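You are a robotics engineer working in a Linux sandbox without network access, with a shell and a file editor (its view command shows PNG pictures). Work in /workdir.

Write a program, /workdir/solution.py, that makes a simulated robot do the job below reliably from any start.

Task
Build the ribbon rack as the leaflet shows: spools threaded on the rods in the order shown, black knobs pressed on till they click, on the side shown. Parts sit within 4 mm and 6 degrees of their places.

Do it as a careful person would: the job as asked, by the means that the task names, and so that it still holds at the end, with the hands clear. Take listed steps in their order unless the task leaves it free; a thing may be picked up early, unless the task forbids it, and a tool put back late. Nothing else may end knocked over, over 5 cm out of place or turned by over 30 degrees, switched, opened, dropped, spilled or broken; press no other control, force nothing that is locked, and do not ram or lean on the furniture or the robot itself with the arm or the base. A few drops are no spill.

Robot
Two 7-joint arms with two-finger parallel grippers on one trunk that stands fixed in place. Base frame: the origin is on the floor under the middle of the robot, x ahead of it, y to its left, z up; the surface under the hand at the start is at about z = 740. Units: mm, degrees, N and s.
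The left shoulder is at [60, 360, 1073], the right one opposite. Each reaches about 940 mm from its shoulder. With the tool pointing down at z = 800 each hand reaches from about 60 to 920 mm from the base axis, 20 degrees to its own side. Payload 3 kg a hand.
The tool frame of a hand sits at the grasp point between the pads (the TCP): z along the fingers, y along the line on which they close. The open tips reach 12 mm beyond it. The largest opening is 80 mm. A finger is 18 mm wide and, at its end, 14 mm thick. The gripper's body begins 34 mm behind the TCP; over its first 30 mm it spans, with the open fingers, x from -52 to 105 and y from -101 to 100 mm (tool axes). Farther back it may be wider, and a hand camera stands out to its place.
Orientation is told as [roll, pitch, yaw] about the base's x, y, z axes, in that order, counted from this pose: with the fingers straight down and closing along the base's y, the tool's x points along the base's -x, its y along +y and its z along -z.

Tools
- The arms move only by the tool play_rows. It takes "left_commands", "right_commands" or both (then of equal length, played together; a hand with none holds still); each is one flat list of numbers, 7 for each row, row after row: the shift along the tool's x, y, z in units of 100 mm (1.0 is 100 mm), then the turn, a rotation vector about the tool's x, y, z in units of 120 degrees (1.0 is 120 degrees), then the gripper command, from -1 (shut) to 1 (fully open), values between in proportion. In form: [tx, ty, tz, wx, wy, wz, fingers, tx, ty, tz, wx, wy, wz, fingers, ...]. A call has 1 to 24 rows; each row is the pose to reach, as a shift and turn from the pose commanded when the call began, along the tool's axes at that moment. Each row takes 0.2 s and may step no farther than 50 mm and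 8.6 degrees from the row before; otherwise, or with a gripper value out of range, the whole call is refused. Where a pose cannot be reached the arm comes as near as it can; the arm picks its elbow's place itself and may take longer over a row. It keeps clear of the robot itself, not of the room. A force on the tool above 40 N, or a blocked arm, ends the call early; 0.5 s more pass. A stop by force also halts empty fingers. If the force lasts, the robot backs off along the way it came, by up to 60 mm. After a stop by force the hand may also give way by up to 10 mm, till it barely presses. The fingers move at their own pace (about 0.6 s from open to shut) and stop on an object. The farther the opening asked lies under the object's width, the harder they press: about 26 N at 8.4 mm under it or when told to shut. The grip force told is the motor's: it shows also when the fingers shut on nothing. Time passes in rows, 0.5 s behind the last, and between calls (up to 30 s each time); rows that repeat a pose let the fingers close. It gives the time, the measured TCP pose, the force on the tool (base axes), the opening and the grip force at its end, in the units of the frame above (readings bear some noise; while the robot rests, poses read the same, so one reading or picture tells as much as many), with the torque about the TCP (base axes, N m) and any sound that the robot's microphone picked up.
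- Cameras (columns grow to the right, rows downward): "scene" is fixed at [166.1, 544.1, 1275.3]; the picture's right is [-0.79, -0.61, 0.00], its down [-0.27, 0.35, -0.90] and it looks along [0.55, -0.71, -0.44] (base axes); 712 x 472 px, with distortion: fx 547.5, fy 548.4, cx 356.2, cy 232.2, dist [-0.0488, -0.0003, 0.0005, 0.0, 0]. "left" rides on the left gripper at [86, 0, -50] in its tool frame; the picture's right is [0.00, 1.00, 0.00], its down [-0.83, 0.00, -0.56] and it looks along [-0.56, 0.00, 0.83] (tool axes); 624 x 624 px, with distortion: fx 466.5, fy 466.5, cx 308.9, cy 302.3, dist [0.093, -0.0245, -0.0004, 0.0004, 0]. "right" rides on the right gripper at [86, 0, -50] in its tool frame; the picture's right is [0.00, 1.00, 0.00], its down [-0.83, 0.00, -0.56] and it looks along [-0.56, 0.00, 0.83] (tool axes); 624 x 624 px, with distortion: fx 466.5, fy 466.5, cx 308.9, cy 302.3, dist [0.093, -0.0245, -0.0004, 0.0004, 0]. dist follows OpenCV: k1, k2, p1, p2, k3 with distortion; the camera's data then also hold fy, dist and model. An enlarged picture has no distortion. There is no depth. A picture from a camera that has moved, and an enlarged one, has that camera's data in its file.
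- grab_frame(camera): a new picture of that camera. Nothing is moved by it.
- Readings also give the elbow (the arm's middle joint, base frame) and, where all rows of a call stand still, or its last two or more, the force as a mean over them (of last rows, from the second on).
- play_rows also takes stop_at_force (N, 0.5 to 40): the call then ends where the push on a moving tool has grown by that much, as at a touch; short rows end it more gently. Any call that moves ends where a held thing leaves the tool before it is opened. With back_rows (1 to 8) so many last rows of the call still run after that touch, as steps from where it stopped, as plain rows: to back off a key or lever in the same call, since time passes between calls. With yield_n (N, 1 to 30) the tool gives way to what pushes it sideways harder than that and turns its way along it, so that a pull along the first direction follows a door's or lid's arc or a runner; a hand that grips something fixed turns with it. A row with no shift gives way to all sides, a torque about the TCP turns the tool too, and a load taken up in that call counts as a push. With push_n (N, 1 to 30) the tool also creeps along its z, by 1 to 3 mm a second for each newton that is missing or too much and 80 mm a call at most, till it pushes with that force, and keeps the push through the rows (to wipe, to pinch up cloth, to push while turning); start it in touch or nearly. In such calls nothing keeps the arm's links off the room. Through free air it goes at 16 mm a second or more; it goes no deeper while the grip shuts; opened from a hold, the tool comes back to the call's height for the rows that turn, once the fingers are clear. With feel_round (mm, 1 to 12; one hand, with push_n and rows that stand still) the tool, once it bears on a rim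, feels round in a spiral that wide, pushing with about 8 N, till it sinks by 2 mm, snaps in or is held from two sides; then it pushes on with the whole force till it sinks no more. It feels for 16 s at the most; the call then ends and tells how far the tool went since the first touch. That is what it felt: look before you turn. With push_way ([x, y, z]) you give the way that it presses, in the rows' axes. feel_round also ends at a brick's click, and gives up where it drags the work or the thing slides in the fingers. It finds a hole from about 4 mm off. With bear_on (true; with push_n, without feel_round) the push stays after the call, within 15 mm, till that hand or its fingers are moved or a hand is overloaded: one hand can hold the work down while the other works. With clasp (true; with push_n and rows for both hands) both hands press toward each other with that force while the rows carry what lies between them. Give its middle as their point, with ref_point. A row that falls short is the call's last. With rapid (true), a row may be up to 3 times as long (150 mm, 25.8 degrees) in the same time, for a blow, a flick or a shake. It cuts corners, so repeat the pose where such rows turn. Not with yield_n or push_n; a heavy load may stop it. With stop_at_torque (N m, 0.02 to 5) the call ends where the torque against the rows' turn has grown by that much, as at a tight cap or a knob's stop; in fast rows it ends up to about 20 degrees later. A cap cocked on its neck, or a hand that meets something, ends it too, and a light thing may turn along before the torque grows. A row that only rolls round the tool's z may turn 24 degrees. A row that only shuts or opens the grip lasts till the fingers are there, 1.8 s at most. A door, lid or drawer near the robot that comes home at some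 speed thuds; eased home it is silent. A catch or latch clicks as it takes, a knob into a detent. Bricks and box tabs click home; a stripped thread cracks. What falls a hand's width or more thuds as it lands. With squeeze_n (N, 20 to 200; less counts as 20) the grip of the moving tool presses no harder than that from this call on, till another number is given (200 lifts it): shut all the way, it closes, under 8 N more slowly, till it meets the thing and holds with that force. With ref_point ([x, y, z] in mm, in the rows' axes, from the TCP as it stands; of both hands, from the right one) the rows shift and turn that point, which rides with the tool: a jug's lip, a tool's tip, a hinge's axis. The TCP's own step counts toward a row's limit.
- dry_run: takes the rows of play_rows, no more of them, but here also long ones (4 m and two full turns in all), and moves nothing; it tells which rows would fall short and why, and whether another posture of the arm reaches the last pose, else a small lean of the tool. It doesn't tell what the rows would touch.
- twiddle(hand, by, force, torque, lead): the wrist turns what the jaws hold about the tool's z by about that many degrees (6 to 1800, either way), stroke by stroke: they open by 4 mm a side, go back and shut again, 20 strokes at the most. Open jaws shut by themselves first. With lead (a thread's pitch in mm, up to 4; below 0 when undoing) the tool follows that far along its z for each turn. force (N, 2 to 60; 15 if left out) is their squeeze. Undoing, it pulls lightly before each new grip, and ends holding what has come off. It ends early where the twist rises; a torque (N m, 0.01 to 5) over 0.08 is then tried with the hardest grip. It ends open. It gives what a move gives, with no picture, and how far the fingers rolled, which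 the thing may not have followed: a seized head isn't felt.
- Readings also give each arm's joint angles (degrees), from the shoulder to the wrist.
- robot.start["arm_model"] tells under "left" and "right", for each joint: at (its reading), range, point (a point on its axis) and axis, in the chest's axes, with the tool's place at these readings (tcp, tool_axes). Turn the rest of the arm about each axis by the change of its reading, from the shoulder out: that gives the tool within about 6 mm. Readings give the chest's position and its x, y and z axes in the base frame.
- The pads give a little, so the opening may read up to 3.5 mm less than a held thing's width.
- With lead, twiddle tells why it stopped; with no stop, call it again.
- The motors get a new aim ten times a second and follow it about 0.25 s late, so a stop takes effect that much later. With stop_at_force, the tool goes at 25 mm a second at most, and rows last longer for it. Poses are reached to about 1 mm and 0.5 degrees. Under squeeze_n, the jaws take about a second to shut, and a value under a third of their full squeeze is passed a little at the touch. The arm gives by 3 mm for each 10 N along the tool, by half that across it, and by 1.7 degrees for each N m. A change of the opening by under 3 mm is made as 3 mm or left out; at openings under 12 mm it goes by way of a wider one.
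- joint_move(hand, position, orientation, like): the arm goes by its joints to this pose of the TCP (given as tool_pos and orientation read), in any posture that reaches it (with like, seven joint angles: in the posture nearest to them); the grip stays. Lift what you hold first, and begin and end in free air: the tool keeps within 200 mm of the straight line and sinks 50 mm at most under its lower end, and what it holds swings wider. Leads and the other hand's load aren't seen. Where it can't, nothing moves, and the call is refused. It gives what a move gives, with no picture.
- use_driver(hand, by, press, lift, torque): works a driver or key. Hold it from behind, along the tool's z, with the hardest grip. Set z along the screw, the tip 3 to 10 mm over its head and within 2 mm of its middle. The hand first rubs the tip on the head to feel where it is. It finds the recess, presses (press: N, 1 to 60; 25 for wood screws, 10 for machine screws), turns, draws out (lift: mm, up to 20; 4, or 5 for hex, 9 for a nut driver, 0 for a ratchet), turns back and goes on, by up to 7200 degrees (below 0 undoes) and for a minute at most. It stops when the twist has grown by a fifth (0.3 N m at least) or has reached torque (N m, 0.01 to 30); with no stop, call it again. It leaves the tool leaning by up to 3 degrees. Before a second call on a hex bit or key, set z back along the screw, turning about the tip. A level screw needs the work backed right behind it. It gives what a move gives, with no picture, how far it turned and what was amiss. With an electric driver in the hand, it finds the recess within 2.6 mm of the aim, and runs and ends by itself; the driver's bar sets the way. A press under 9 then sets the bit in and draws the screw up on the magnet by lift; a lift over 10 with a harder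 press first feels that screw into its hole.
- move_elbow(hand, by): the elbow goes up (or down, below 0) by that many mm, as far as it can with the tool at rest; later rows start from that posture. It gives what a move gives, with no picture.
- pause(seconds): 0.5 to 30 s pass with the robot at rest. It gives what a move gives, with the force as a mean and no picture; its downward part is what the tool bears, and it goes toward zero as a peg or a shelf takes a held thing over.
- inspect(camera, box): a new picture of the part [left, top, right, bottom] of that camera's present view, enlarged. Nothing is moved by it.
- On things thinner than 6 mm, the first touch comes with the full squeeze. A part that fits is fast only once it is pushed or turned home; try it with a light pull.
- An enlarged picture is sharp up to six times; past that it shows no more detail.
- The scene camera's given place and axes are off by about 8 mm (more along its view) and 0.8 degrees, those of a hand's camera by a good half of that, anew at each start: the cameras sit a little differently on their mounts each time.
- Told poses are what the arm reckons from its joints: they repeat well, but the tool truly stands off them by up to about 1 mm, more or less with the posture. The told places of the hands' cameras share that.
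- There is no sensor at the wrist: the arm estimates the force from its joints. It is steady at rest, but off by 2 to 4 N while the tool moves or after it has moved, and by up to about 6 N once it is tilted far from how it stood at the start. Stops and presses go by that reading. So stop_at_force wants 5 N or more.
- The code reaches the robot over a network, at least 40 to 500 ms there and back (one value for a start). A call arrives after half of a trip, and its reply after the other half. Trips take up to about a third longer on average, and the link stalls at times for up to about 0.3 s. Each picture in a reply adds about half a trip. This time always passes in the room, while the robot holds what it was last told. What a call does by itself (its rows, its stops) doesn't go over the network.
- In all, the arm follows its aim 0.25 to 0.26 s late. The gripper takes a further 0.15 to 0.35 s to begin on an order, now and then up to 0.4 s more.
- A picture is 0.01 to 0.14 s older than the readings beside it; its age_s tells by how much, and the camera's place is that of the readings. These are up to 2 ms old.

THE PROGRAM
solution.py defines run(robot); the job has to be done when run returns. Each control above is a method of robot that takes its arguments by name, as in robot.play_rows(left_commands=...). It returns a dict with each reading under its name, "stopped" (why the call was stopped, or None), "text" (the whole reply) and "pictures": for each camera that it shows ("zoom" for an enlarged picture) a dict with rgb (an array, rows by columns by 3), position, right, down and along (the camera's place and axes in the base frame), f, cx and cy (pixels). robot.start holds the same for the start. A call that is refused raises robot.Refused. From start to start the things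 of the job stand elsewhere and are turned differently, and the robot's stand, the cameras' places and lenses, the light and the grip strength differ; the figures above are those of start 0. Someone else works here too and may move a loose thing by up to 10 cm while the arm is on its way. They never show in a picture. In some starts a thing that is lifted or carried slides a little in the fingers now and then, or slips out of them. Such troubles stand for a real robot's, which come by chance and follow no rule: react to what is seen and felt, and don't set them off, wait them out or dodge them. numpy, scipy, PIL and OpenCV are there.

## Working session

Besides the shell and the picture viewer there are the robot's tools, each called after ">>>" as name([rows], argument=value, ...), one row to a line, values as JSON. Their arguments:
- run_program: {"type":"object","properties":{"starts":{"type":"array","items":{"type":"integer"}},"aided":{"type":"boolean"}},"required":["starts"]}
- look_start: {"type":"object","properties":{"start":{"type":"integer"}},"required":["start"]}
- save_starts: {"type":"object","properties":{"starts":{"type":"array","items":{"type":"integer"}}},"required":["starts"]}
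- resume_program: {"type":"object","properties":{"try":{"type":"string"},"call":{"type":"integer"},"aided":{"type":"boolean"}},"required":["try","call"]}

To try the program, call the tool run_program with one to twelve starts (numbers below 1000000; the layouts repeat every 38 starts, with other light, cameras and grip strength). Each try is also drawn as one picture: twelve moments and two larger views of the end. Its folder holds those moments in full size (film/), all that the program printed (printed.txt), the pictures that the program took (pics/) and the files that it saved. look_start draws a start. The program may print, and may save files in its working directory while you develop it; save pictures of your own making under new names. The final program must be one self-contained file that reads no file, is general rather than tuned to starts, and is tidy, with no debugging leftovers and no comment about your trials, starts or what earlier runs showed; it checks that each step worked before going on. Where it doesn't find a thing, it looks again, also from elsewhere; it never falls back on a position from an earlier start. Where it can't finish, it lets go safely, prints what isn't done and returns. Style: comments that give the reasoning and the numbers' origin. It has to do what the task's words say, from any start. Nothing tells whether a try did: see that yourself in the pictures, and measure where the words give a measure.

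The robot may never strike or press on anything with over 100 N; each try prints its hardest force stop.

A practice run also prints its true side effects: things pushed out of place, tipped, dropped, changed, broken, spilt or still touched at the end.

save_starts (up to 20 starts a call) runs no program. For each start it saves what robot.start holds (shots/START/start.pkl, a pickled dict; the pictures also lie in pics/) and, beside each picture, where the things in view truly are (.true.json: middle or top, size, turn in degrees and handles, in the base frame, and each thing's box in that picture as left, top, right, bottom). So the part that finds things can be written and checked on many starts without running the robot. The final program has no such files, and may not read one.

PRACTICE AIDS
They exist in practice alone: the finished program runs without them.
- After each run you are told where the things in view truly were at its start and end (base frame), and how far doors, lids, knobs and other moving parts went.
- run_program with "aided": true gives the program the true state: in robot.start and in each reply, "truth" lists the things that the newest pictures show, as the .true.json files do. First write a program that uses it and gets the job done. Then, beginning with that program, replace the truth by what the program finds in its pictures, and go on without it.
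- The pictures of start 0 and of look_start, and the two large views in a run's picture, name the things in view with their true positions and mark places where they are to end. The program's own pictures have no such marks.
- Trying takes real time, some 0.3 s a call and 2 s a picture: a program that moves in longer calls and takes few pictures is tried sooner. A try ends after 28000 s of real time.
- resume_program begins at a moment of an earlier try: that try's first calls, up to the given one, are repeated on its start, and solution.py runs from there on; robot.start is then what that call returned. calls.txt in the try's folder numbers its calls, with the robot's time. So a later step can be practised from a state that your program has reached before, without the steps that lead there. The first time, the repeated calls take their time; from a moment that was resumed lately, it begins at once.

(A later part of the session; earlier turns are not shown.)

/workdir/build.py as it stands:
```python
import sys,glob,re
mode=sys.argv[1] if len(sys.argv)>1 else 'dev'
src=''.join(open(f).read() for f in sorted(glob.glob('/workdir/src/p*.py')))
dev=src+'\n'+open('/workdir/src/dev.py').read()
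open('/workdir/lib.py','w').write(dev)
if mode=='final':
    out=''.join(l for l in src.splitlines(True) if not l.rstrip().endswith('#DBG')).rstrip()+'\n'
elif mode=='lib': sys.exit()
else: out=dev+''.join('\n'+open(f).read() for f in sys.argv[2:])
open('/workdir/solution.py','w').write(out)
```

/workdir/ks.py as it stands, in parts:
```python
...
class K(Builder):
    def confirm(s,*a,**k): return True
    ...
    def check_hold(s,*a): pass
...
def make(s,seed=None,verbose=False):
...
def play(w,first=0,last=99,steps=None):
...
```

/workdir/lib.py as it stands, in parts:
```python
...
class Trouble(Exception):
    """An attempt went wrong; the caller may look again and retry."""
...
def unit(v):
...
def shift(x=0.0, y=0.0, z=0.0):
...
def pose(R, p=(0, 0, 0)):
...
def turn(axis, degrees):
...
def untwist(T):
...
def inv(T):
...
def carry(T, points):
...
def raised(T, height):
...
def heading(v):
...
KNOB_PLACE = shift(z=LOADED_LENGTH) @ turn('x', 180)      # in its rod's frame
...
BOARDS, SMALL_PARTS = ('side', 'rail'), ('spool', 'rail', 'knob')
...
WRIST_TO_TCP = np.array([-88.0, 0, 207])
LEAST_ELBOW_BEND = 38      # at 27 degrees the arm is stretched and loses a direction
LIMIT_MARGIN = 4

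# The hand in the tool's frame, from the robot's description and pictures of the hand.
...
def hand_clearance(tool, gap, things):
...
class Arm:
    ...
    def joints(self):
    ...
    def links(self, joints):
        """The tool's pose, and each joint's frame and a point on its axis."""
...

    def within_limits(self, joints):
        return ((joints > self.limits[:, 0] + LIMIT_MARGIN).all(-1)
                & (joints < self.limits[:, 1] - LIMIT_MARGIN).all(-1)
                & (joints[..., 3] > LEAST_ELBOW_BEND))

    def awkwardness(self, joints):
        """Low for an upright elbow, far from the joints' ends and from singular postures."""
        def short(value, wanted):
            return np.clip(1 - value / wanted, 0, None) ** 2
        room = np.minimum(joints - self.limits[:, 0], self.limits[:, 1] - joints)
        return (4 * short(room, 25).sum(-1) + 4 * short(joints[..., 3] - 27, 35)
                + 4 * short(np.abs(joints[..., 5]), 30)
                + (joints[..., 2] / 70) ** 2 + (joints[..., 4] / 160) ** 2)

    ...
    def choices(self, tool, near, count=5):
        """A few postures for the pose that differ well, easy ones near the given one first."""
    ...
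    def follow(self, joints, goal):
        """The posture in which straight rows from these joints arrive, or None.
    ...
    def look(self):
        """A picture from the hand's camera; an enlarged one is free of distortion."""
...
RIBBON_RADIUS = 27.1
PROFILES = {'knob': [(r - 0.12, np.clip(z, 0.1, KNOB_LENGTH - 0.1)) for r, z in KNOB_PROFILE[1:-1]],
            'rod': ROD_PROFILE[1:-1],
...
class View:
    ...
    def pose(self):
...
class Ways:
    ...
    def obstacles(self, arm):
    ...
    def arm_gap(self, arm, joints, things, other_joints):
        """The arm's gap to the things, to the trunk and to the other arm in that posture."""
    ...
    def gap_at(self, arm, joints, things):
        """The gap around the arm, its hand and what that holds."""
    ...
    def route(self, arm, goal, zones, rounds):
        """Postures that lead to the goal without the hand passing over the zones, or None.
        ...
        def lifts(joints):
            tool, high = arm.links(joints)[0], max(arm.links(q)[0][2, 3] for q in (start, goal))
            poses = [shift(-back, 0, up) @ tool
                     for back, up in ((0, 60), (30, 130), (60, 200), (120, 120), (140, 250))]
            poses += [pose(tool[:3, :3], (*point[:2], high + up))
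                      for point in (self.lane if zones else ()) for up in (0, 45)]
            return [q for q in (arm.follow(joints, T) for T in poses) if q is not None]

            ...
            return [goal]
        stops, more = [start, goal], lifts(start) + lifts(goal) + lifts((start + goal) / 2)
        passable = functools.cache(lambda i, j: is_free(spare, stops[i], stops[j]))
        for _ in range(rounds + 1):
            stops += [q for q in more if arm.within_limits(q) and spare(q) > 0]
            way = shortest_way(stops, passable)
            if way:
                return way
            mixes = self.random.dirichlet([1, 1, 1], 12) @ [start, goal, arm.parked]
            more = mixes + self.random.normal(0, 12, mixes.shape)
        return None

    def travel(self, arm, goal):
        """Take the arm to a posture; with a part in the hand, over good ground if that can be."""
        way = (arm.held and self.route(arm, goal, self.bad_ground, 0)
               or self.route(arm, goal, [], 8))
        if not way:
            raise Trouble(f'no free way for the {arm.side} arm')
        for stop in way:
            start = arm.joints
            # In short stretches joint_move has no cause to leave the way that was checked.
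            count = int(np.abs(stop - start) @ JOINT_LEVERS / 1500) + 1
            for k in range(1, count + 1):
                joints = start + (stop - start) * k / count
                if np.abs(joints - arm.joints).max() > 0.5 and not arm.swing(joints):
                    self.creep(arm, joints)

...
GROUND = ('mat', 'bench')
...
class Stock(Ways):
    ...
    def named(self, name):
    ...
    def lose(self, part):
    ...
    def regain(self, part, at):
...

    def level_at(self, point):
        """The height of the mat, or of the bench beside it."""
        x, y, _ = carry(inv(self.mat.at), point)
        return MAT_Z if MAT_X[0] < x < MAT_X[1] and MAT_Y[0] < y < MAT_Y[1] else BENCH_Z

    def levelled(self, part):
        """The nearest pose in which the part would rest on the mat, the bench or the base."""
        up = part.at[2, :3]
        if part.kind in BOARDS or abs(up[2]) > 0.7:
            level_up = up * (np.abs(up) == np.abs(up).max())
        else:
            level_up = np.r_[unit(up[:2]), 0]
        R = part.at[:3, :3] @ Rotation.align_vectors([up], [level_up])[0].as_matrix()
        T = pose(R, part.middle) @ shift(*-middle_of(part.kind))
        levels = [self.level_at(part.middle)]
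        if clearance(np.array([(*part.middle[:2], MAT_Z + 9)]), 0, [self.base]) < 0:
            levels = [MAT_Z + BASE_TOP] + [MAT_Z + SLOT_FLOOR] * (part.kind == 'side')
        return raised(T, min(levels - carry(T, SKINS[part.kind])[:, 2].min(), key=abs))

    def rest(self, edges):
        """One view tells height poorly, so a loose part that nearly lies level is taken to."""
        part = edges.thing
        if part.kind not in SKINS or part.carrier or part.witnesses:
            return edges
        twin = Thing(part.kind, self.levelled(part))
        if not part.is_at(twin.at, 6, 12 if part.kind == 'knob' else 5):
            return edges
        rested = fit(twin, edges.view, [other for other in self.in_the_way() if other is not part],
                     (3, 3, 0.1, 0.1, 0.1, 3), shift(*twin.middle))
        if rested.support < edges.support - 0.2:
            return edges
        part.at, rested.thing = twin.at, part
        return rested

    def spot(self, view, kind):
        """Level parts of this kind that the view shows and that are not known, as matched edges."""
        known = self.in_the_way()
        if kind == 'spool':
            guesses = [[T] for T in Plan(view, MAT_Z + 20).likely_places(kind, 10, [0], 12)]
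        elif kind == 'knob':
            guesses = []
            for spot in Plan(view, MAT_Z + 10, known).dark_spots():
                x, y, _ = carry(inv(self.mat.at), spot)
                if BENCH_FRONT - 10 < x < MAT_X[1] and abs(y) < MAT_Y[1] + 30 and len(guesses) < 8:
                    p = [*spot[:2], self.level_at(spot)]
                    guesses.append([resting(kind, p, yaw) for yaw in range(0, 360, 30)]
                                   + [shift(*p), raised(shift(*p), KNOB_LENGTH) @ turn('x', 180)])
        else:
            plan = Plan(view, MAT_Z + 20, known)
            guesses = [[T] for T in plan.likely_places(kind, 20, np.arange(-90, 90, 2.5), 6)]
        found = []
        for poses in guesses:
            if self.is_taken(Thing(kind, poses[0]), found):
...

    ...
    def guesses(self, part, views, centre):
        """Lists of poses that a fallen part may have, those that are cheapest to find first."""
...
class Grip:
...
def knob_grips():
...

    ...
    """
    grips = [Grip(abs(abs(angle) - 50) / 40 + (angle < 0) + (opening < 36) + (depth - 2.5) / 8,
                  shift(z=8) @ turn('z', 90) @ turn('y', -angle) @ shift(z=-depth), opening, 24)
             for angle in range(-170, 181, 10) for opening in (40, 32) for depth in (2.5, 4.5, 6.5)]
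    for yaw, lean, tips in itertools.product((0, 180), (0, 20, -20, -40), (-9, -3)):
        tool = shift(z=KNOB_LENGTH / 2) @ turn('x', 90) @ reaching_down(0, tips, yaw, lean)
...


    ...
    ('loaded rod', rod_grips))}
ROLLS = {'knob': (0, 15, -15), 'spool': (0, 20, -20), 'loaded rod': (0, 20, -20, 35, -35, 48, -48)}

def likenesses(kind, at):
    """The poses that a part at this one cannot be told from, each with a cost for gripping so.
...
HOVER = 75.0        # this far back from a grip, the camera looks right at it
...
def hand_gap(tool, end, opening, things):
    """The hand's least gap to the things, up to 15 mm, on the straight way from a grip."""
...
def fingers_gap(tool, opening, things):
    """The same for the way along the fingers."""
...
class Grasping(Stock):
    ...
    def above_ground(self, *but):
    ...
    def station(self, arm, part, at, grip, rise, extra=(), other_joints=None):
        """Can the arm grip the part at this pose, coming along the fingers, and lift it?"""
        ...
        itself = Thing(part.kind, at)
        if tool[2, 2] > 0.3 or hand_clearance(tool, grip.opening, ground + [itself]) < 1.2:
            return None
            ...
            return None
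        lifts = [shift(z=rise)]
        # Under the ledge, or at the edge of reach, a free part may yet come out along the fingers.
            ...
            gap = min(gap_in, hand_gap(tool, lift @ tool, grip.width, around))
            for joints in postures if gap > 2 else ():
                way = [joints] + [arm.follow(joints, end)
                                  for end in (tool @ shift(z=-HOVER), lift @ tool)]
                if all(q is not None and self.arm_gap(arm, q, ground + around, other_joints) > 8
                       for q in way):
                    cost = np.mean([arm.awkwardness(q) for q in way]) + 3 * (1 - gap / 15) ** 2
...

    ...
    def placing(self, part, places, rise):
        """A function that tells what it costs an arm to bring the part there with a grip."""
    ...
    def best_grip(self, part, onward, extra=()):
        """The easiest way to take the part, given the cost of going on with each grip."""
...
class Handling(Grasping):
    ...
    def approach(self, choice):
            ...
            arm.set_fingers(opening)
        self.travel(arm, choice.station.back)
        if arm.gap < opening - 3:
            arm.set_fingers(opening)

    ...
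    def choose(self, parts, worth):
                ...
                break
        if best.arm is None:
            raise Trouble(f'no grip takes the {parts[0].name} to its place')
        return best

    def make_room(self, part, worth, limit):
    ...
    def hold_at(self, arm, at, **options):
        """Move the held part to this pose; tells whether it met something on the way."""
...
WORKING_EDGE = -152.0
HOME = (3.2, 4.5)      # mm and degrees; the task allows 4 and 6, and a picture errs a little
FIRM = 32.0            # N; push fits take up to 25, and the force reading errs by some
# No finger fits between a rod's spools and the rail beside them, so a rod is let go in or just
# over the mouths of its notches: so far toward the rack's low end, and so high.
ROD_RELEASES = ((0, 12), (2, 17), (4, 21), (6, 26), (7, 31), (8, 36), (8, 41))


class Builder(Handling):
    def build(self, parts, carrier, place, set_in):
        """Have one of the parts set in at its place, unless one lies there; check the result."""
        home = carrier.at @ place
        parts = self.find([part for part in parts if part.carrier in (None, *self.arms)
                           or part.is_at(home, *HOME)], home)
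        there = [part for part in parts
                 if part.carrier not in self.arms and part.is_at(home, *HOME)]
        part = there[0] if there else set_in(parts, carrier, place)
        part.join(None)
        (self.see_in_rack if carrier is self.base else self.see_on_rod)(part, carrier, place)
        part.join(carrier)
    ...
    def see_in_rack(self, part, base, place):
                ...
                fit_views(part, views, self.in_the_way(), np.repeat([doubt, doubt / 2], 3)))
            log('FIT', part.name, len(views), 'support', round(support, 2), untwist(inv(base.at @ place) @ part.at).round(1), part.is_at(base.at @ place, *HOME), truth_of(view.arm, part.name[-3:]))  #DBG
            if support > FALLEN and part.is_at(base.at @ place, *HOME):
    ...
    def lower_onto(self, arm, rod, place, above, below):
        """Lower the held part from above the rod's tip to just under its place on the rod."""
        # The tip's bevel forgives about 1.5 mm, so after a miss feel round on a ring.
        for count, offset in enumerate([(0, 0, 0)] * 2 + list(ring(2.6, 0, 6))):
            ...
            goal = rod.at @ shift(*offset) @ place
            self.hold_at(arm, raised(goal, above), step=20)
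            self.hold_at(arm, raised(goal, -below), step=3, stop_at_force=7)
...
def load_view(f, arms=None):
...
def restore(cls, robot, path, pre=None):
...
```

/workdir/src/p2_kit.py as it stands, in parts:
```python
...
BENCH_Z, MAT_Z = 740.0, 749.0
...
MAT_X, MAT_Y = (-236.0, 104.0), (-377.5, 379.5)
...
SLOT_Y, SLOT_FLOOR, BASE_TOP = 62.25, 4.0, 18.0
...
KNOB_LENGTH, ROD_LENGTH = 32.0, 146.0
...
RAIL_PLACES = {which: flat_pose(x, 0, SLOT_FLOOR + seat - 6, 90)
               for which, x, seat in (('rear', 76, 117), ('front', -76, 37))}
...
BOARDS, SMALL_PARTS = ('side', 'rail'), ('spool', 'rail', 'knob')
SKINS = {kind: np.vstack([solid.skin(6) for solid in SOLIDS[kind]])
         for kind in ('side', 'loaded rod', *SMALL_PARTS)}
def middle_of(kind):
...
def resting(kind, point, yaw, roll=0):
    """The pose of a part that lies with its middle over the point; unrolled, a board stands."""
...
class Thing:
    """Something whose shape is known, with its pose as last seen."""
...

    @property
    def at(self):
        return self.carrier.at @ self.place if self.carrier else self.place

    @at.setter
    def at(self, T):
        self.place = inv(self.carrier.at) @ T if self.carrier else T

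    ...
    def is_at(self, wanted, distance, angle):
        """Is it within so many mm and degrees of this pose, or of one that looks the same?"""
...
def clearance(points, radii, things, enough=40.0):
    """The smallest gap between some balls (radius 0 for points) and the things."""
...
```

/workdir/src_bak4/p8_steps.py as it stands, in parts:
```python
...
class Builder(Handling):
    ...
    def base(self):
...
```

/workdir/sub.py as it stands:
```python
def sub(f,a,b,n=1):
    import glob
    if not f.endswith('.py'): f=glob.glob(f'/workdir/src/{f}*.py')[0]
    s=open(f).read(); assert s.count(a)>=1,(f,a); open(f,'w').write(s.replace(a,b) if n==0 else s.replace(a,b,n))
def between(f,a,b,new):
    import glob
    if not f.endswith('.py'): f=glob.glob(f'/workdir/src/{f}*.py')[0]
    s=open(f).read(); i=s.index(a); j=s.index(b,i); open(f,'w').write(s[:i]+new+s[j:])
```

View /workdir/v/k1.png

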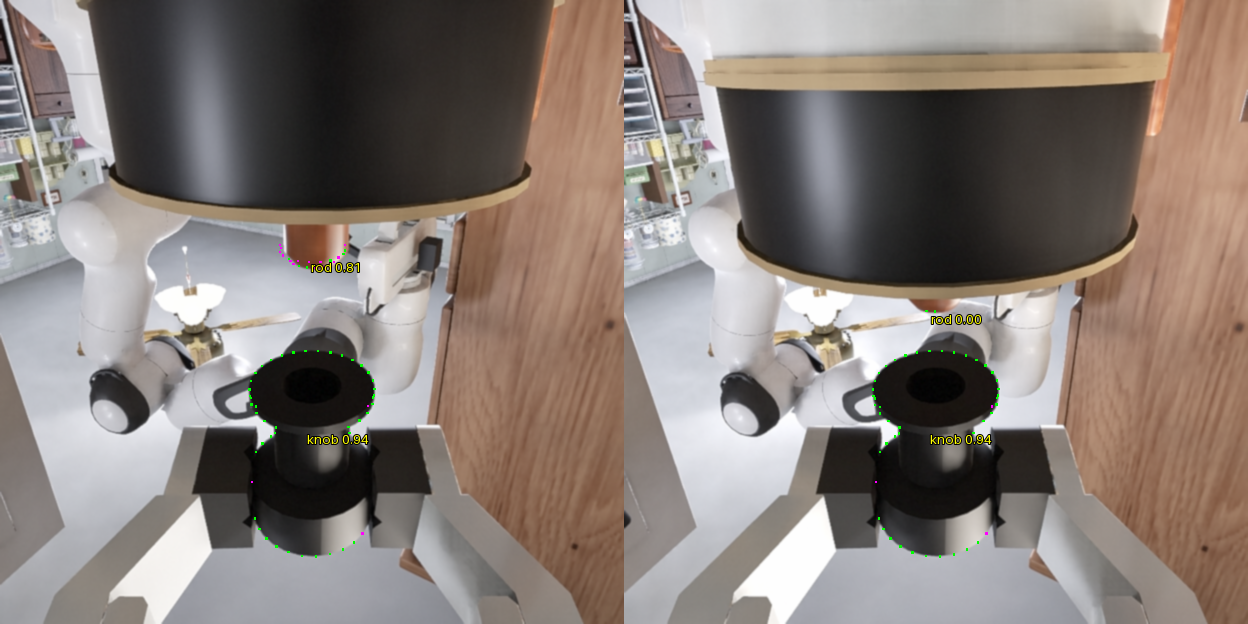

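```bash
cd /workdir && cat > /tmp/e3.py <<'EOF'
from sub import *
sub('p4',"r - 0.12","r - 0.15")
# --- search lattice
sub('p8',"""ROD_RELEASES = ((0, 12), (2, 17), (4, 21), (6, 26), (7, 31), (8, 36), (8, 41))
""","""ROD_RELEASES = ((0, 12), (2, 17), (4, 21), (6, 26), (7, 31), (8, 36), (8, 41))
# Where to feel for a rod's tip, whose bevel forgives a good millimetre: a lattice that reaches
# farthest along the camera's line of sight (x), since a picture tells range worst.
FEELERS = sorted(((1.8 * (i + j / 2), 1.56 * j, 0) for i in range(-4, 5) for j in range(-2, 3)),
                 key=lambda offset: np.hypot(offset[0], 1.5 * offset[1]))[:17]


def is_home(part, at):
    \"\"\"The task allows 4 mm and 6 degrees, and a picture errs a little.

    A loaded rod is harder to see, but it has no play: an end that is out lies 19 mm too high.
    \"\"\"
    return part.is_at(at, *((6, 5) if part.kind == 'loaded rod' else (3.2, 4.5)))
""")
sub('p8',"HOME = (3.2, 4.5)      # mm and degrees; the task allows 4 and 6, and a picture errs a little\n","")
sub('p8',"part.is_at(home, *HOME)","is_home(part, home)",0)
sub('p8',"part.is_at(base.at @ place, *HOME)","is_home(part, base.at @ place)",0)
between('p8',"        # The tip's bevel forgives about 1.5 mm","            self.hold_at(arm, raised(goal, above), step=20)",'''        for count, offset in enumerate(FEELERS[:1] + FEELERS):
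            if count < 2:
                view = arm.look()
                self.check_hold(arm, view)
                self.confirm(rod, view, (1.5, 1.5, 0.7, 0.4, 0.4, 0.01))
            sight = turn('z', heading(rod.middle - view.pose[:3, 3]))
            goal = shift(*carry(sight, offset)) @ rod.at @ place
''')
# --- knobs on the mat's edge
between('p6',"    def level_at(self, point):","    def rest(self, edges):",'''    def level_at(self, point):
        """The height of the mat, or of the bench beside it."""
        x, y, _ = carry(inv(self.mat.at), point)
        return MAT_Z if MAT_X[0] < x < MAT_X[1] and MAT_Y[0] < y < MAT_Y[1] else BENCH_Z

    def levelled(self, part):
        """The nearest pose in which the part would rest on the mat, the bench or the base."""
        up, foot = part.at[2, :3], part.middle
        if part.kind in BOARDS or abs(up[2]) > 0.7:
            level_up = up * (np.abs(up) == np.abs(up).max())
        else:
            level_up = np.r_[unit(up[:2]), 0]
            if part.kind == 'knob':      # it lies on its head; the mat's edge may prop its flange
                foot, flange = carry(part.at, [(0, 0, 10), (0, 0, KNOB_LENGTH)])
                level_up[2] = 0.3 * (self.level_at(flange) > self.level_at(foot))
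        R = part.at[:3, :3] @ Rotation.align_vectors([up], [level_up])[0].as_matrix()
        T = pose(R, part.middle) @ shift(*-middle_of(part.kind))
        levels = [self.level_at(foot)]
        if clearance(np.array([(*foot[:2], MAT_Z + 9)]), 0, [self.base]) < 0:
            levels = [MAT_Z + BASE_TOP] + [MAT_Z + SLOT_FLOOR] * (part.kind == 'side')
        return raised(T, min(levels - carry(T, SKINS[part.kind])[:, 2].min(), key=abs))

''')
sub('p6',"""                    guesses.append([resting(kind, p, yaw) for yaw in range(0, 360, 30)]
                                   + [shift(*p),""","""                    lying = [Thing(kind, resting(kind, p, yaw)) for yaw in range(0, 360, 30)]
                    guesses.append([self.levelled(knob) for knob in lying]
                                   + [shift(*p),""")
sub('p7',"""    grips = [Grip(abs(abs(angle) - 50) / 40 + (angle < 0) + (opening < 36) + (depth - 2.5) / 8,
                  shift(z=8) @ turn('z', 90) @ turn('y', -angle) @ shift(z=-depth), opening, 24)
             for angle in range(-170, 181, 10) for opening in (40, 32) for depth in (2.5, 4.5, 6.5)]
""","""    grips = [Grip(abs(abs(angle) - 50) / 40 + (angle < 0) + cost + (depth - 2.5) / 8,
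                  shift(z=8) @ turn('z', 90) @ turn('y', -angle) @ shift(z=-depth), opening, 24)
             for angle in range(-170, 181, 10) for depth in (2.5, 4.5, 6.5)
             for cost, opening in ((0, 40), (1, 32), (3, 28.5))]
""")
sub('p7',"ROLLS = {'knob': (0, 15, -15), 'spool': (0, 20, -20), 'loaded rod': (0, 20, -20, 35, -35, 48, -48)}",
"ROLLS = {'knob': (0, 15, -15, 30, -30), 'spool': (0, 20, -20),\n         'loaded rod': (0, 20, -20, 35, -35, 48, -48)}")
sub('p7',"""        if best.arm is None:
            raise Trouble(f'no grip takes""","""        if best.arm is None:
            for part in order:      # it may not lie as it seemed to, so have it looked for anew
                self.lose(part)
            raise Trouble(f'no grip takes""")
EOF
python /tmp/e3.py && python build.py lib && cat ks.py | head -70; grep -n "knob\|TROUBLE" runs/025_start3/log.txt | cut -c1-160 | head -24
```

```text
"""kinematic dry run: no vision, ideal robot"""
import sys,time,off,lib
from lib import *
class Ideal:
    Refused=ValueError
    def __init__(s,w): s.w=w; s.heard=[]; s.t=0; s.n=0; s.paths=[]
    def reading(s,arm,joints,gap):
        r=dict(arm.reading); T=arm.links(joints)[0]
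        r[arm.side+'_joint angles']=list(joints); r[arm.side+'_tool_pos']=T[:3,3]; r[arm.side+'_finger_gap']=gap
        r[arm.side+'_orientation']=roll_pitch_yaw(T); r['stopped']=None
        if arm.held: s.paths.append((arm.held.name,T[:3,3]))
        return r
    def call(s,name,**a):
        s.n+=1; arms={x.side:x for x in s.w.arms}
        if name=='joint_move': arm=arms[a['hand']]; return s.reading(arm,np.array(a['like']),arm.gap)
        if name=='play_rows':
            if a.get('stop_at_force')==FIRM: s.heard.append('snap')
            side='left' if 'left_commands' in a else 'right'; arm=arms[side]; row=np.array(a[side+'_commands'][-7:])
            q=arm.follow(arm.joints,arm.aim@twist(np.r_[row[:3]*100,row[3:6]*120])); gap=(row[6]+1)*40
            if gap==0: gap=s.width if arm.gap>0 and (not arm.held or 1) else 0
            if arm.held and row[6]==-1: gap=arm.gap
            if q is None: r=s.reading(arm,arm.joints,gap); r['stopped']='IDEAL: unreachable'; return r
            return s.reading(arm,q,gap)
class K(Builder):
    def confirm(s,*a,**k): return True
    def take_stock(s,*a): pass
    def check_hold(s,*a): pass
    def see_rack(s,*a): pass
    def watch(s,*a): s.notes.append('WATCH')
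    def see_on_rod(s,part,rod,place): part.at=rod.at@place
    def shut_on(s,arm,part,grip): s.robot.width=grip.width-.5; super().shut_on(arm,part,grip); s.picks.append((part.name[:3],arm.side[0]))
    def see_in_rack(s,part,base,place):
        turns=(50,-50,90,-90,20,-20) if part.kind=='side' else (0,45,-45,90,-90,20)
        n=len(list(itertools.islice(s.views_of(part.middle,230,np.add(turns,heading(base.at[:3,0]))),2)))
        if n<2: s.notes.append(f'views{n}')
    def seek(s,part): raise Trouble('astray '+part.name)
Arm.look=lambda s:None
Arm.wait=lambda s,t:None
def make(s,seed=None,verbose=False):
    lib.log=(lambda *a:print(*a) if not a[0].startswith('  ') else None) if verbose else (lambda *a:None)
    w=off.make(s); w.__class__=K; w.robot=Ideal(w); w.picks=[]; w.notes=[]; w.robot.width=0
    for a in w.arms: a.robot=w.robot; a.note(w.robot.reading(a,a.parked,80))
    rng=np.random.default_rng(s if seed is None else seed)
    for p in list(w.astray):
        while True:
            at=resting(p.kind,carry(w.mat.at,(rng.uniform(-215,80),rng.uniform(-360,360),0)),rng.uniform(0,360))
            if clearance(carry(at,SKINS[p.kind]),0,w.above_ground())>15: break
        w.regain(p,at)
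    return w
def play(w,first=0,last=99,steps=None):
    for k,(name,step,args) in enumerate(steps or w.steps(),1):
        if first<k<=last and not name.startswith('check'):
            t=time.process_time(); n=len(w.picks)
            try: step(*args)
            except Trouble as e: w.notes.append(f'FAIL {name}: {e}'); return False
            t=time.process_time()-t; n=len(w.picks)-n
            if t>25 or n>1 or (n and k==1): w.notes.append(f'{name[4:]}:{"+".join(a+b for a,b in w.picks[len(w.picks)-n:])},{t:.0f}s')
    for a in w.arms: w.park(a)
    return True
if __name__=='__main__':
    for s in map(int,sys.argv[1:]):
        w=make(s,verbose=len(sys.argv)==2); t=time.process_time(); ok=play(w)
        print(s,ok,w.robot.n,f'{time.process_time()-t:.0f}s',' | '.join(w.notes),flush=True)
172:   spot knob [ 563.8 -187.9  757.1] support 0.8 share 1.0 True
173:   spot knob [ 553.9 -235.5  751.8] support 0.87 share 1.0 True
174:   spot knob [ 755.4 -289.   768.2] support 0.44 share 0.88 False
175:   spot knob [798.4  85.1 760.8] support 0.31 share 0.41 False
176:   found knob [-242.2 -145.8    2.8] x [-0.04  0.01 -1.  ] z [ 0.98 -0.18 -0.04]
177:   found knob [-232.3  -98.2    8.1] x [ 0.99 -0.    0.11] z [-0.11 -0.03  0.99]
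180:   confirm knob support 0.82 share 1.0 True moved [ 0.   1.1 -1.1  0.1  0.  -0. ] at [ 553.  -234.3  751.8]
181:   confirm knob support 0.78 share 1.0 True moved [-0.6  2.5  0.1  1.9 -0.3  0. ] at [ 563.1 -186.   757.2]
291:later knob 3.3
292:later knob inf
293:aside knob 10 inf
397:TROUBLE the rail is not where it was
406:TROUBLE the rail does not lie as it seemed to
728:pick knob left cost 3.1 [  0.   5.   4.  39. -39.  84.] 40 tool z [ 0.6  -0.11 -0.79] t 663.9
732:   confirm knob support 0.68 share 1.0 True moved [ 0.6 -0.  -0.5  0.   7.2  0.3] at [ 552.8 -231.6  751.8]
733:   confirm knob support 0.26 share 1.0 False moved [  4.5  -0.9  -1.   -0.2 -14.6  -0. ] at [ 563.7 -186.7  755.7]
734:   spot knob [ 557.2 -189.5  752.3] support 0.88 share 1.0 True
735:   found knob [-238.9  -99.7    3.3] x [ 0.23  0.   -0.97] z [0.97 0.03 0.23]
736:TROUBLE the knob does not lie as it seemed to
738:aside knob 10 inf
739:aside knob 10 inf
740:aside knob 10 inf
741:TROUBLE no grip takes the knob to its place
743:aside knob 10 inf
```

```bash
cd /workdir && cat > /tmp/e4.py <<'EOF'
from sub import *
sub('p7',"""            for part in order:      # it may not lie as it seemed to, so have it looked for anew
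                self.lose(part)
""","""            for part in order if parts[0].kind in SMALL_PARTS else ():
                self.lose(part)      # it may not lie as it seemed to, so look for it anew
""")
EOF
python /tmp/e4.py; python build.py lib; cat > /tmp/d2.py <<'EOF'
import sys,time; sys.path.insert(0,'/workdir')
import lib; from lib import *
w=restore(Builder,None,'runs/025_start3/state_0.pkl')
for p in w.named('knob'): w.lose(p)
lib.log=lambda *a:None
for n in range(2,12):
    v=load_view(f'runs/025_start3/v{n:03d}.pkl'); v.arm.mount=[a for a in w.arms if a.side==v.arm.side][0].mount
    t=time.time()
    es=w.spot(v,'knob')
    for e in es: print(n,round(e.support,2),carry(inv(w.mat.at),e.thing.middle).round(1),e.thing.at[:3,2].round(2),round(time.time()-t,1))
    if len(es)==2: best=es
for p,e in zip(w.named('knob'),best): w.regain(p,e.thing.at)
for p in w.named('knob'):
    t=time.time(); c=w.best_grip(p,w.placing(p,[(0,w.rods[0].at@KNOB_PLACE)],35)); print(c.cost,c.grip and c.grip.opening,time.time()-t)
    t=time.time(); c=w.best_grip(p,lambda a,g:0); print(c.cost,c.grip and c.grip.opening,time.time()-t)
EOF
python /tmp/d2.py & python ks.py 33 2>&1 | cut -c1-170 | tail -20; wait
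```

```text
2 0.92 [-242.2 -144.4    6.4] [ 0.96 -0.07  0.29] 1.0
2 0.84 [-237.7  -98.9    6.4] [ 0.96 -0.    0.29] 1.0
7 0.86 [-243.  -143.2    6.4] [ 0.96 -0.06  0.29] 0.7
7 0.83 [-238.4  -97.7    6.4] [ 0.96 -0.    0.29] 0.7
8 0.92 [-242.8 -143.5    6.4] [ 0.96 -0.07  0.29] 2.0
4.4381759238386005 32 6.65051007270813
3.6166568597581232 32 2.218723773956299
4.592613361728283 32 4.264078378677368
3.6667887585288113 32 1.6744904518127441
later orange 1.0
later yellow 1.6
later green 0.1
later blue 0.0
later knob inf
aside knob 10 11.59
pick knob left cost 11.6 [  0.  -9.  16. -90.   0.   0.] 42 tool z [ 0.  0. -1.] t 0.0
costs [0.0]
pick side right cost 0.0 [ 13.   0.  93.   0. 180.   0.] 34 tool z [ 0.  0. -1.] t 0.0
SIDE left 6 0 -6.0
SLIDE [-0. -0.  1.  0.  0. -0.]
costs [0.0]
pick side left cost 0.0 [ 13.   0.  93.   0. 180.   0.] 34 tool z [ 0.  0. -1.] t 0.0
SIDE left 6 0 -6.0
costs [5.54, 19.43]
pick rail left cost 5.5 [-28.   0.  16.   0. 166.   0.] 28 tool z [ 0.19  0.15 -0.97] t 0.0
33 False 61 37s ring the base:knol,32s | FAIL the rear rail: as it lies in the fingers, the rail cannot reach its place
```

```bash
cd /workdir && cat > /tmp/d3.py <<'EOF'
import sys; sys.path.insert(0,'/workdir')
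from ks import *
w=make(33); play(w); print(w.notes)
arm=[a for a in w.arms if a.held][0]; part=arm.held; grip=arm.present_grip
print(untwist(grip.tool),grip.opening, untwist(inv(w.mat.at)@w.base.at), w.mat.at[:3,3])
for _,at in likenesses('rail',w.base.at@RAIL_PLACES['rear']):
    tool=at@grip.tool; around=w.above_ground(part); ground=[t for t in w.furniture if t.kind in GROUND]
    print('tool',tool[:3,3],tool[:3,2],fingers_gap(tool,grip.opening,around),hand_gap(tool,raised(tool,35),12,around))
    for near in (arm.joints,arm.parked):
      for q in arm.choices(tool,near,8):
        way=[q]+[arm.follow(q,e) for e in (tool@shift(z=-HOVER),raised(tool,35))]
        print(q.round(),round(arm.awkwardness(q),1),[None if x is None else round(w.arm_gap(arm,x,ground+around,arm.partner.parked),1) for x in way])
      print()
EOF
python /tmp/d3.py 2>&1 | sed 's/np.float64//g' | cut -c1-150
```

```text
['ring the base:knol,32s', 'FAIL the rear rail: as it lies in the fingers, the rail cannot reach its place']
[-28.06   0.1   15.78  -0.   166.    -0.  ] 19 [-50.  -0.   1.   0.   0.  -0.] [745. -90. 749.]
tool [ 770.9  -118.06  880.78] [ 0.    0.24 -0.97] 8.662208128077026 8.662208128077026


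tool [771.1  -61.94 880.78] [-0.   -0.24 -0.97] 8.46339720980879 8.46339720980879
[ 24.  69.  11.  39.   2.  66. -64.] 1.7 [40.0, (22.7), None]
[ 33.  69. -12.  38.  25.  68. -70.] 1.9 [40.0, (22.7), None]
[ 16.  72.  33.  38. -21.  67. -58.] 2.1 [40.0, (22.7), None]

[ 24.  69.  11.  39.   2.  66. -64.] 1.7 [40.0, (22.7), None]
[ 33.  69. -12.  38.  25.  68. -70.] 1.9 [40.0, (22.7), None]
[ 16.  72.  33.  38. -21.  67. -58.] 2.1 [40.0, (22.7), None]
```

```bash
cd /workdir && cat > /tmp/e5.py <<'EOF'
from sub import *
sub('p3',"""LEAST_ELBOW_BEND = 38      # at 27 degrees the arm is stretched and loses a direction
LIMIT_MARGIN = 4
""","""STRETCHED = 27.0      # the elbow's reading at which the arm is straight and loses a direction
""")
between('p3',"    def within_limits(self, joints):","    def awkwardness(",'''    def within_limits(self, joints):
        return ((joints > self.limits[:, 0] + 4 * self.caution).all(-1)
                & (joints < self.limits[:, 1] - 4 * self.caution).all(-1)
                & (joints[..., 3] > STRETCHED + 11 * self.caution))

''')
sub('p3',"joints[..., 3] - 27, 35","joints[..., 3] - STRETCHED, 35")
sub('p3','''    @property
    def has_dropped(self):''','''    @property
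    def caution(self):
        """Margins are planned twice as wide as needed, so that a part once taken can be placed."""
        return 0.5 if self.held else 1.0

    @property
    def has_dropped(self):''')
between('p7',"        if tool[2, 2] > 0.3 or hand_clearance","        lifts = [shift(z=rise)]",'''        caution = arm.caution
        if tool[2, 2] > 0.3 or hand_clearance(tool, grip.opening, ground + [itself]) < 1.2 * caution:
            return None
        postures = list(arm.choices(tool, arm.joints, int(3 / caution)))
        gap_in = fingers_gap(tool, grip.opening, around) if postures else 0
        if gap_in < 2 * caution:
            return None
''')
sub('p7',"for joints in postures if gap > 2 else ():","for joints in postures if gap > 2 * caution else ():")
sub('p7',"""                if all(q is not None and self.arm_gap(arm, q, ground + around, other_joints) > 8
                       for q in way):""","""                if all(q is not None and
                       self.arm_gap(arm, q, ground + around, other_joints) > 8 * caution for q in way):""")
EOF
python /tmp/e5.py; grep -n "LIMIT_MARGIN\|LEAST_ELBOW" src/*.py *.py | grep -v "^lib\|^solution"; python build.py lib; (python ks.py 33 17 1 | cut -c1-250) & python ks.py 3 12 8 | cut -c1-250; wait
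```

```text
Traceback (most recent call last):
  File "/workdir/ks.py", line 62, in <module>
    w=make(s,verbose=len(sys.argv)==2); t=time.process_time(); ok=play(w)
                                                                  ~~~~^^^
  File "/workdir/ks.py", line 54, in play
    try: step(*args)
         ~~~~^^^^^^^
  File "/workdir/lib.py", line 2274, in build
    part = there[0] if there else set_in(parts, carrier, place)
                                  ~~~~~~^^^^^^^^^^^^^^^^^^^^^^^
  File "/workdir/lib.py", line 2475, in thread
    self.lower_onto(arm, rod, inv(rod.at) @ self.bring(arm, places, clear + 40), clear, 0)
    ~~~~~~~~~~~~~~~^^^^^^^^^^^^^^^^^^^^^^^^^^^^^^^^^^^^^^^^^^^^^^^^^^^^^^^^^^^^^^^^^^^^^^^
  File "/workdir/lib.py", line 2446, in lower_onto
    sight = turn('z', heading(rod.middle - view.pose[:3, 3]))
                                           ^^^^^^^^^
AttributeError: 'NoneType' object has no attribute 'pose'
Traceback (most recent call last):
  File "/workdir/ks.py", line 62, in <module>
    w=make(s,verbose=len(sys.argv)==2); t=time.process_time(); ok=play(w)
                                                                  ~~~~^^^
  File "/workdir/ks.py", line 54, in play
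    try: step(*args)
         ~~~~^^^^^^^
  File "/workdir/lib.py", line 2274, in build
    part = there[0] if there else set_in(parts, carrier, place)
                                  ~~~~~~^^^^^^^^^^^^^^^^^^^^^^^
  File "/workdir/lib.py", line 2475, in thread
    self.lower_onto(arm, rod, inv(rod.at) @ self.bring(arm, places, clear + 40), clear, 0)
    ~~~~~~~~~~~~~~~^^^^^^^^^^^^^^^^^^^^^^^^^^^^^^^^^^^^^^^^^^^^^^^^^^^^^^^^^^^^^^^^^^^^^^^
  File "/workdir/lib.py", line 2446, in lower_onto
    sight = turn('z', heading(rod.middle - view.pose[:3, 3]))
                                           ^^^^^^^^^
AttributeError: 'NoneType' object has no attribute 'pose'
```

```bash
cd /workdir && sed -i 's/^Arm.look=lambda s:None/import types; Arm.look=lambda s:types.SimpleNamespace(pose=s.tool@CAMERA)/' ks.py && sed -i 's/^def make(s,seed=None,verbose=False):/TIPS=[]\ndef make(s,seed=None,verbose=False):/; s/else (lambda \*a:None)/else (lambda *a:w.notes.append(" ".join(map(str,a))) if a[0].startswith("TIP") else None)/' ks.py && ( (python ks.py 33 17 1 5 | cut -c1-250) & python ks.py 3 12 8 9 | cut -c1-250; wait )
```

```text
33 False 154 73s ring the base:knol,32s | front rail:rair+rair,16s | FAIL the white spool: no free way for the right arm
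17 False 298 135s ring the base:knor,29s | front rail:rail+rail,6s | TIP 7 y 1.0 | FAIL setting the lower knob on: no free way for the left arm
1 True 321 151s ring the base:knor,33s | TIP 7 y 1.0 | TIP 7 y 1.0 | lower rod:loal,28s
5 True 326 132s ring the base:knol,5s | TIP 7 y 1.0 | TIP 7 y 1.0 | lower rod:loal,27s
Still running in the background as job /tmp/bash_jobs.1000/fa52495ec918 (pid 2792).
```

```bash
cd /workdir && sleep 30; cat /tmp/bash_jobs.1000/fa52495ec918/stdout; ps aux | grep ks.py | head; uptime
```

```text
33 False 154 73s ring the base:knol,32s | front rail:rair+rair,16s | FAIL the white spool: no free way for the right arm
17 False 298 135s ring the base:knor,29s | front rail:rail+rail,6s | TIP 7 y 1.0 | FAIL setting the lower knob on: no free way for the left arm
1 True 321 151s ring the base:knor,33s | TIP 7 y 1.0 | TIP 7 y 1.0 | lower rod:loal,28s
5 True 326 132s ring the base:knol,5s | TIP 7 y 1.0 | TIP 7 y 1.0 | lower rod:loal,27s
3 True 302 121s TIP 7 y 1.0 | TIP 7 y 1.0 | lower rod:loal,25s
12 True 339 172s ring the base:knor,23s | front rail:rail+rail,25s | TIP 7 y 1.0 | TIP 7 y 1.0 | lower rod:loal,32s
8 True 315 131s TIP 7 y 1.0 | TIP 7 y 1.0 | lower rod:loar,27s
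9 True 341 153s front rail:rair+rair,8s | blue spool:blul+blul,22s | TIP 7 y 1.0 | TIP 7 y 1.0 | lower rod:loal,30s
agent     2825  0.0  0.0   4320  2692 ?        S    19:07   0:00 grep ks.py
 19:07:27 up  1:39,  0 users,  load average: 0.74, 1.39, 0.94
```

```bash
cd /workdir && cat > /tmp/d4.py <<'EOF'
import sys; sys.path.insert(0,'/workdir')
from ks import *
import traceback
old=K.travel
def travel(s,arm,goal):
    try: old(s,arm,goal)
    except Trouble:
        print([f.name for f in traceback.extract_stack()][-6:])
        things=s.obstacles(arm); M=inv(s.mat.at)
        for q in (arm.joints,goal):
            T=arm.links(q)[0]; print(arm.side,arm.held and arm.held.name,q.round(),(M@T)[:3,3].round(),T[:3,2].round(2),T[:3,0].round(2),'gap',round(s.gap_at(arm,q,things),1),'lim',arm.within_limits(q))
        print('partner',arm.partner.joints.round(),arm.partner.parked.round())
        for k in range(11):
            q=arm.joints+(goal-arm.joints)*k/10; print(round(s.gap_at(arm,q,things)),(M@arm.links(q)[0])[:3,3].round(),end=' | ')
        print(); print([bool(s.route(arm,goal,[],8)) for _ in range(3)])
        raise
K.travel=travel
w=make(int(sys.argv[1])); play(w); print(w.notes)
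EOF
python /tmp/d4.py 33 > /tmp/o33 2>&1 & python /tmp/d4.py 17; wait; cat /tmp/o33
```

```text
['build', 'set_knob', 'fetch', 'pick', 'approach', 'travel']
left None [-15. -22.  -1. 148.  -1.  54. -16.] [-343.  413.  281.] [ 0.  0. -1.] [-1. -0. -0.] gap 40.0 lim True
left None [ 70.  58. -14.  77. -60.  38. -69.] [-260. -340.   64.] [ 0.77  0.   -0.64] [0.64 0.   0.77] gap 33.1 lim True
partner [ -3. -25.   2. 151.   1.  54.  -2.] [ -3. -25.   2. 151.   1.  54.  -2.]
40 [-343.  413.  281.] | 40 [-288.  382.  280.] | 40 [-234.  339.  273.] | 40 [-185.  283.  262.] | 40 [-146.  213.  245.] | 40 [-118.  132.  225.] | 40 [-106.   41.  200.] | 29 [-113.  -55.  171.] | -1 [-140. -154.  139.] | -10 [-189. -251.  103.] | 33 [-260. -340.   64.] | 
[False, False, False]
['ring the base:knor,30s', 'front rail:rail+rail,6s', 'TIP 7 y 1.0', 'FAIL setting the lower knob on: no free way for the left arm']
['<module>', 'play', 'build', 'thread', 'bring', 'travel']
right white [ 16.  55. -24.  87. 109.  24.  75.] [  74. -338.   52.] [ 0.68  0.18 -0.71] [0.68 0.18 0.71] gap 10.8 lim True
right white [ 58.  21. -14. 114. -56.  48. -64.] [-180.  110.  208.] [ 0.61 -0.35 -0.71] [ 0.61 -0.35  0.71] gap 40.0 lim True
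partner [  3. -25.   1. 150.   0.  54.   4.] [  3. -25.   1. 150.   0.  54.   4.]
11 [  74. -338.   52.] | -2 [  70. -265.   67.] | 1 [  55. -195.   80.] | 21 [  30. -131.   90.] | -6 [ -3. -76. 100.] | -5 [-38. -31. 111.] | 20 [-74.   5. 123.] | 2 [-107.   34.  137.] | 31 [-135.   58.  156.] | 20 [-159.   83.  180.] | 40 [-180.  110.  208.] | 
[True, True, True]
['ring the base:knol,34s', 'front rail:rair+rair,17s', 'FAIL the white spool: no free way for the right arm']
```

```bash
cd /workdir && cat > /tmp/e6.py <<'EOF'
from sub import *
sub('p5',"""            poses = [shift(-back, 0, up) @ tool
                     for back, up in ((0, 60), (30, 130), (60, 200), (120, 120), (140, 250))]
""","""            poses = [shift(-back, aside * arm.outward, up) @ tool for back, aside, up in (
                (0, 0, 60), (30, 0, 130), (60, 0, 200), (120, 0, 120), (140, 0, 250), (0, 130, 40))]
""")
sub('p5',"self.random.dirichlet([1, 1, 1], 12)","self.random.dirichlet([0.6, 0.6, 0.4], 12)")
sub('p5',"self.route(arm, goal, [], 8))","self.route(arm, goal, [], 16))")
sub('p7',"""        self.travel(arm, choice.station.back)
        if arm.gap < opening - 3:""","""        self.failed.append(choice.at @ choice.grip.tool)      # till the way there has worked
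        self.travel(arm, choice.station.back)
        self.failed.pop()
        if arm.gap < opening - 3:""")
EOF
python /tmp/e6.py; python build.py lib; python ks.py 33 0 | cut -c1-250 & python ks.py 17 2 | cut -c1-250; wait; python build.py dev
```

```text
17 False 304 132s ring the base:knor,31s | front rail:rail+rail,6s | TIP 7 y 1.0 | FAIL setting the lower knob on: no free way for the left arm
2 True 308 126s TIP 7 y 1.0 | TIP 7 y 1.0 | lower rod:loal,26s
33 True 320 153s ring the base:knol,33s | front rail:rair+rair,16s | TIP 7 y 1.0 | TIP 7 y 1.0 | lower rod:loal,25s
0 True 300 120s TIP 7 y 1.0 | TIP 7 y 1.0
```

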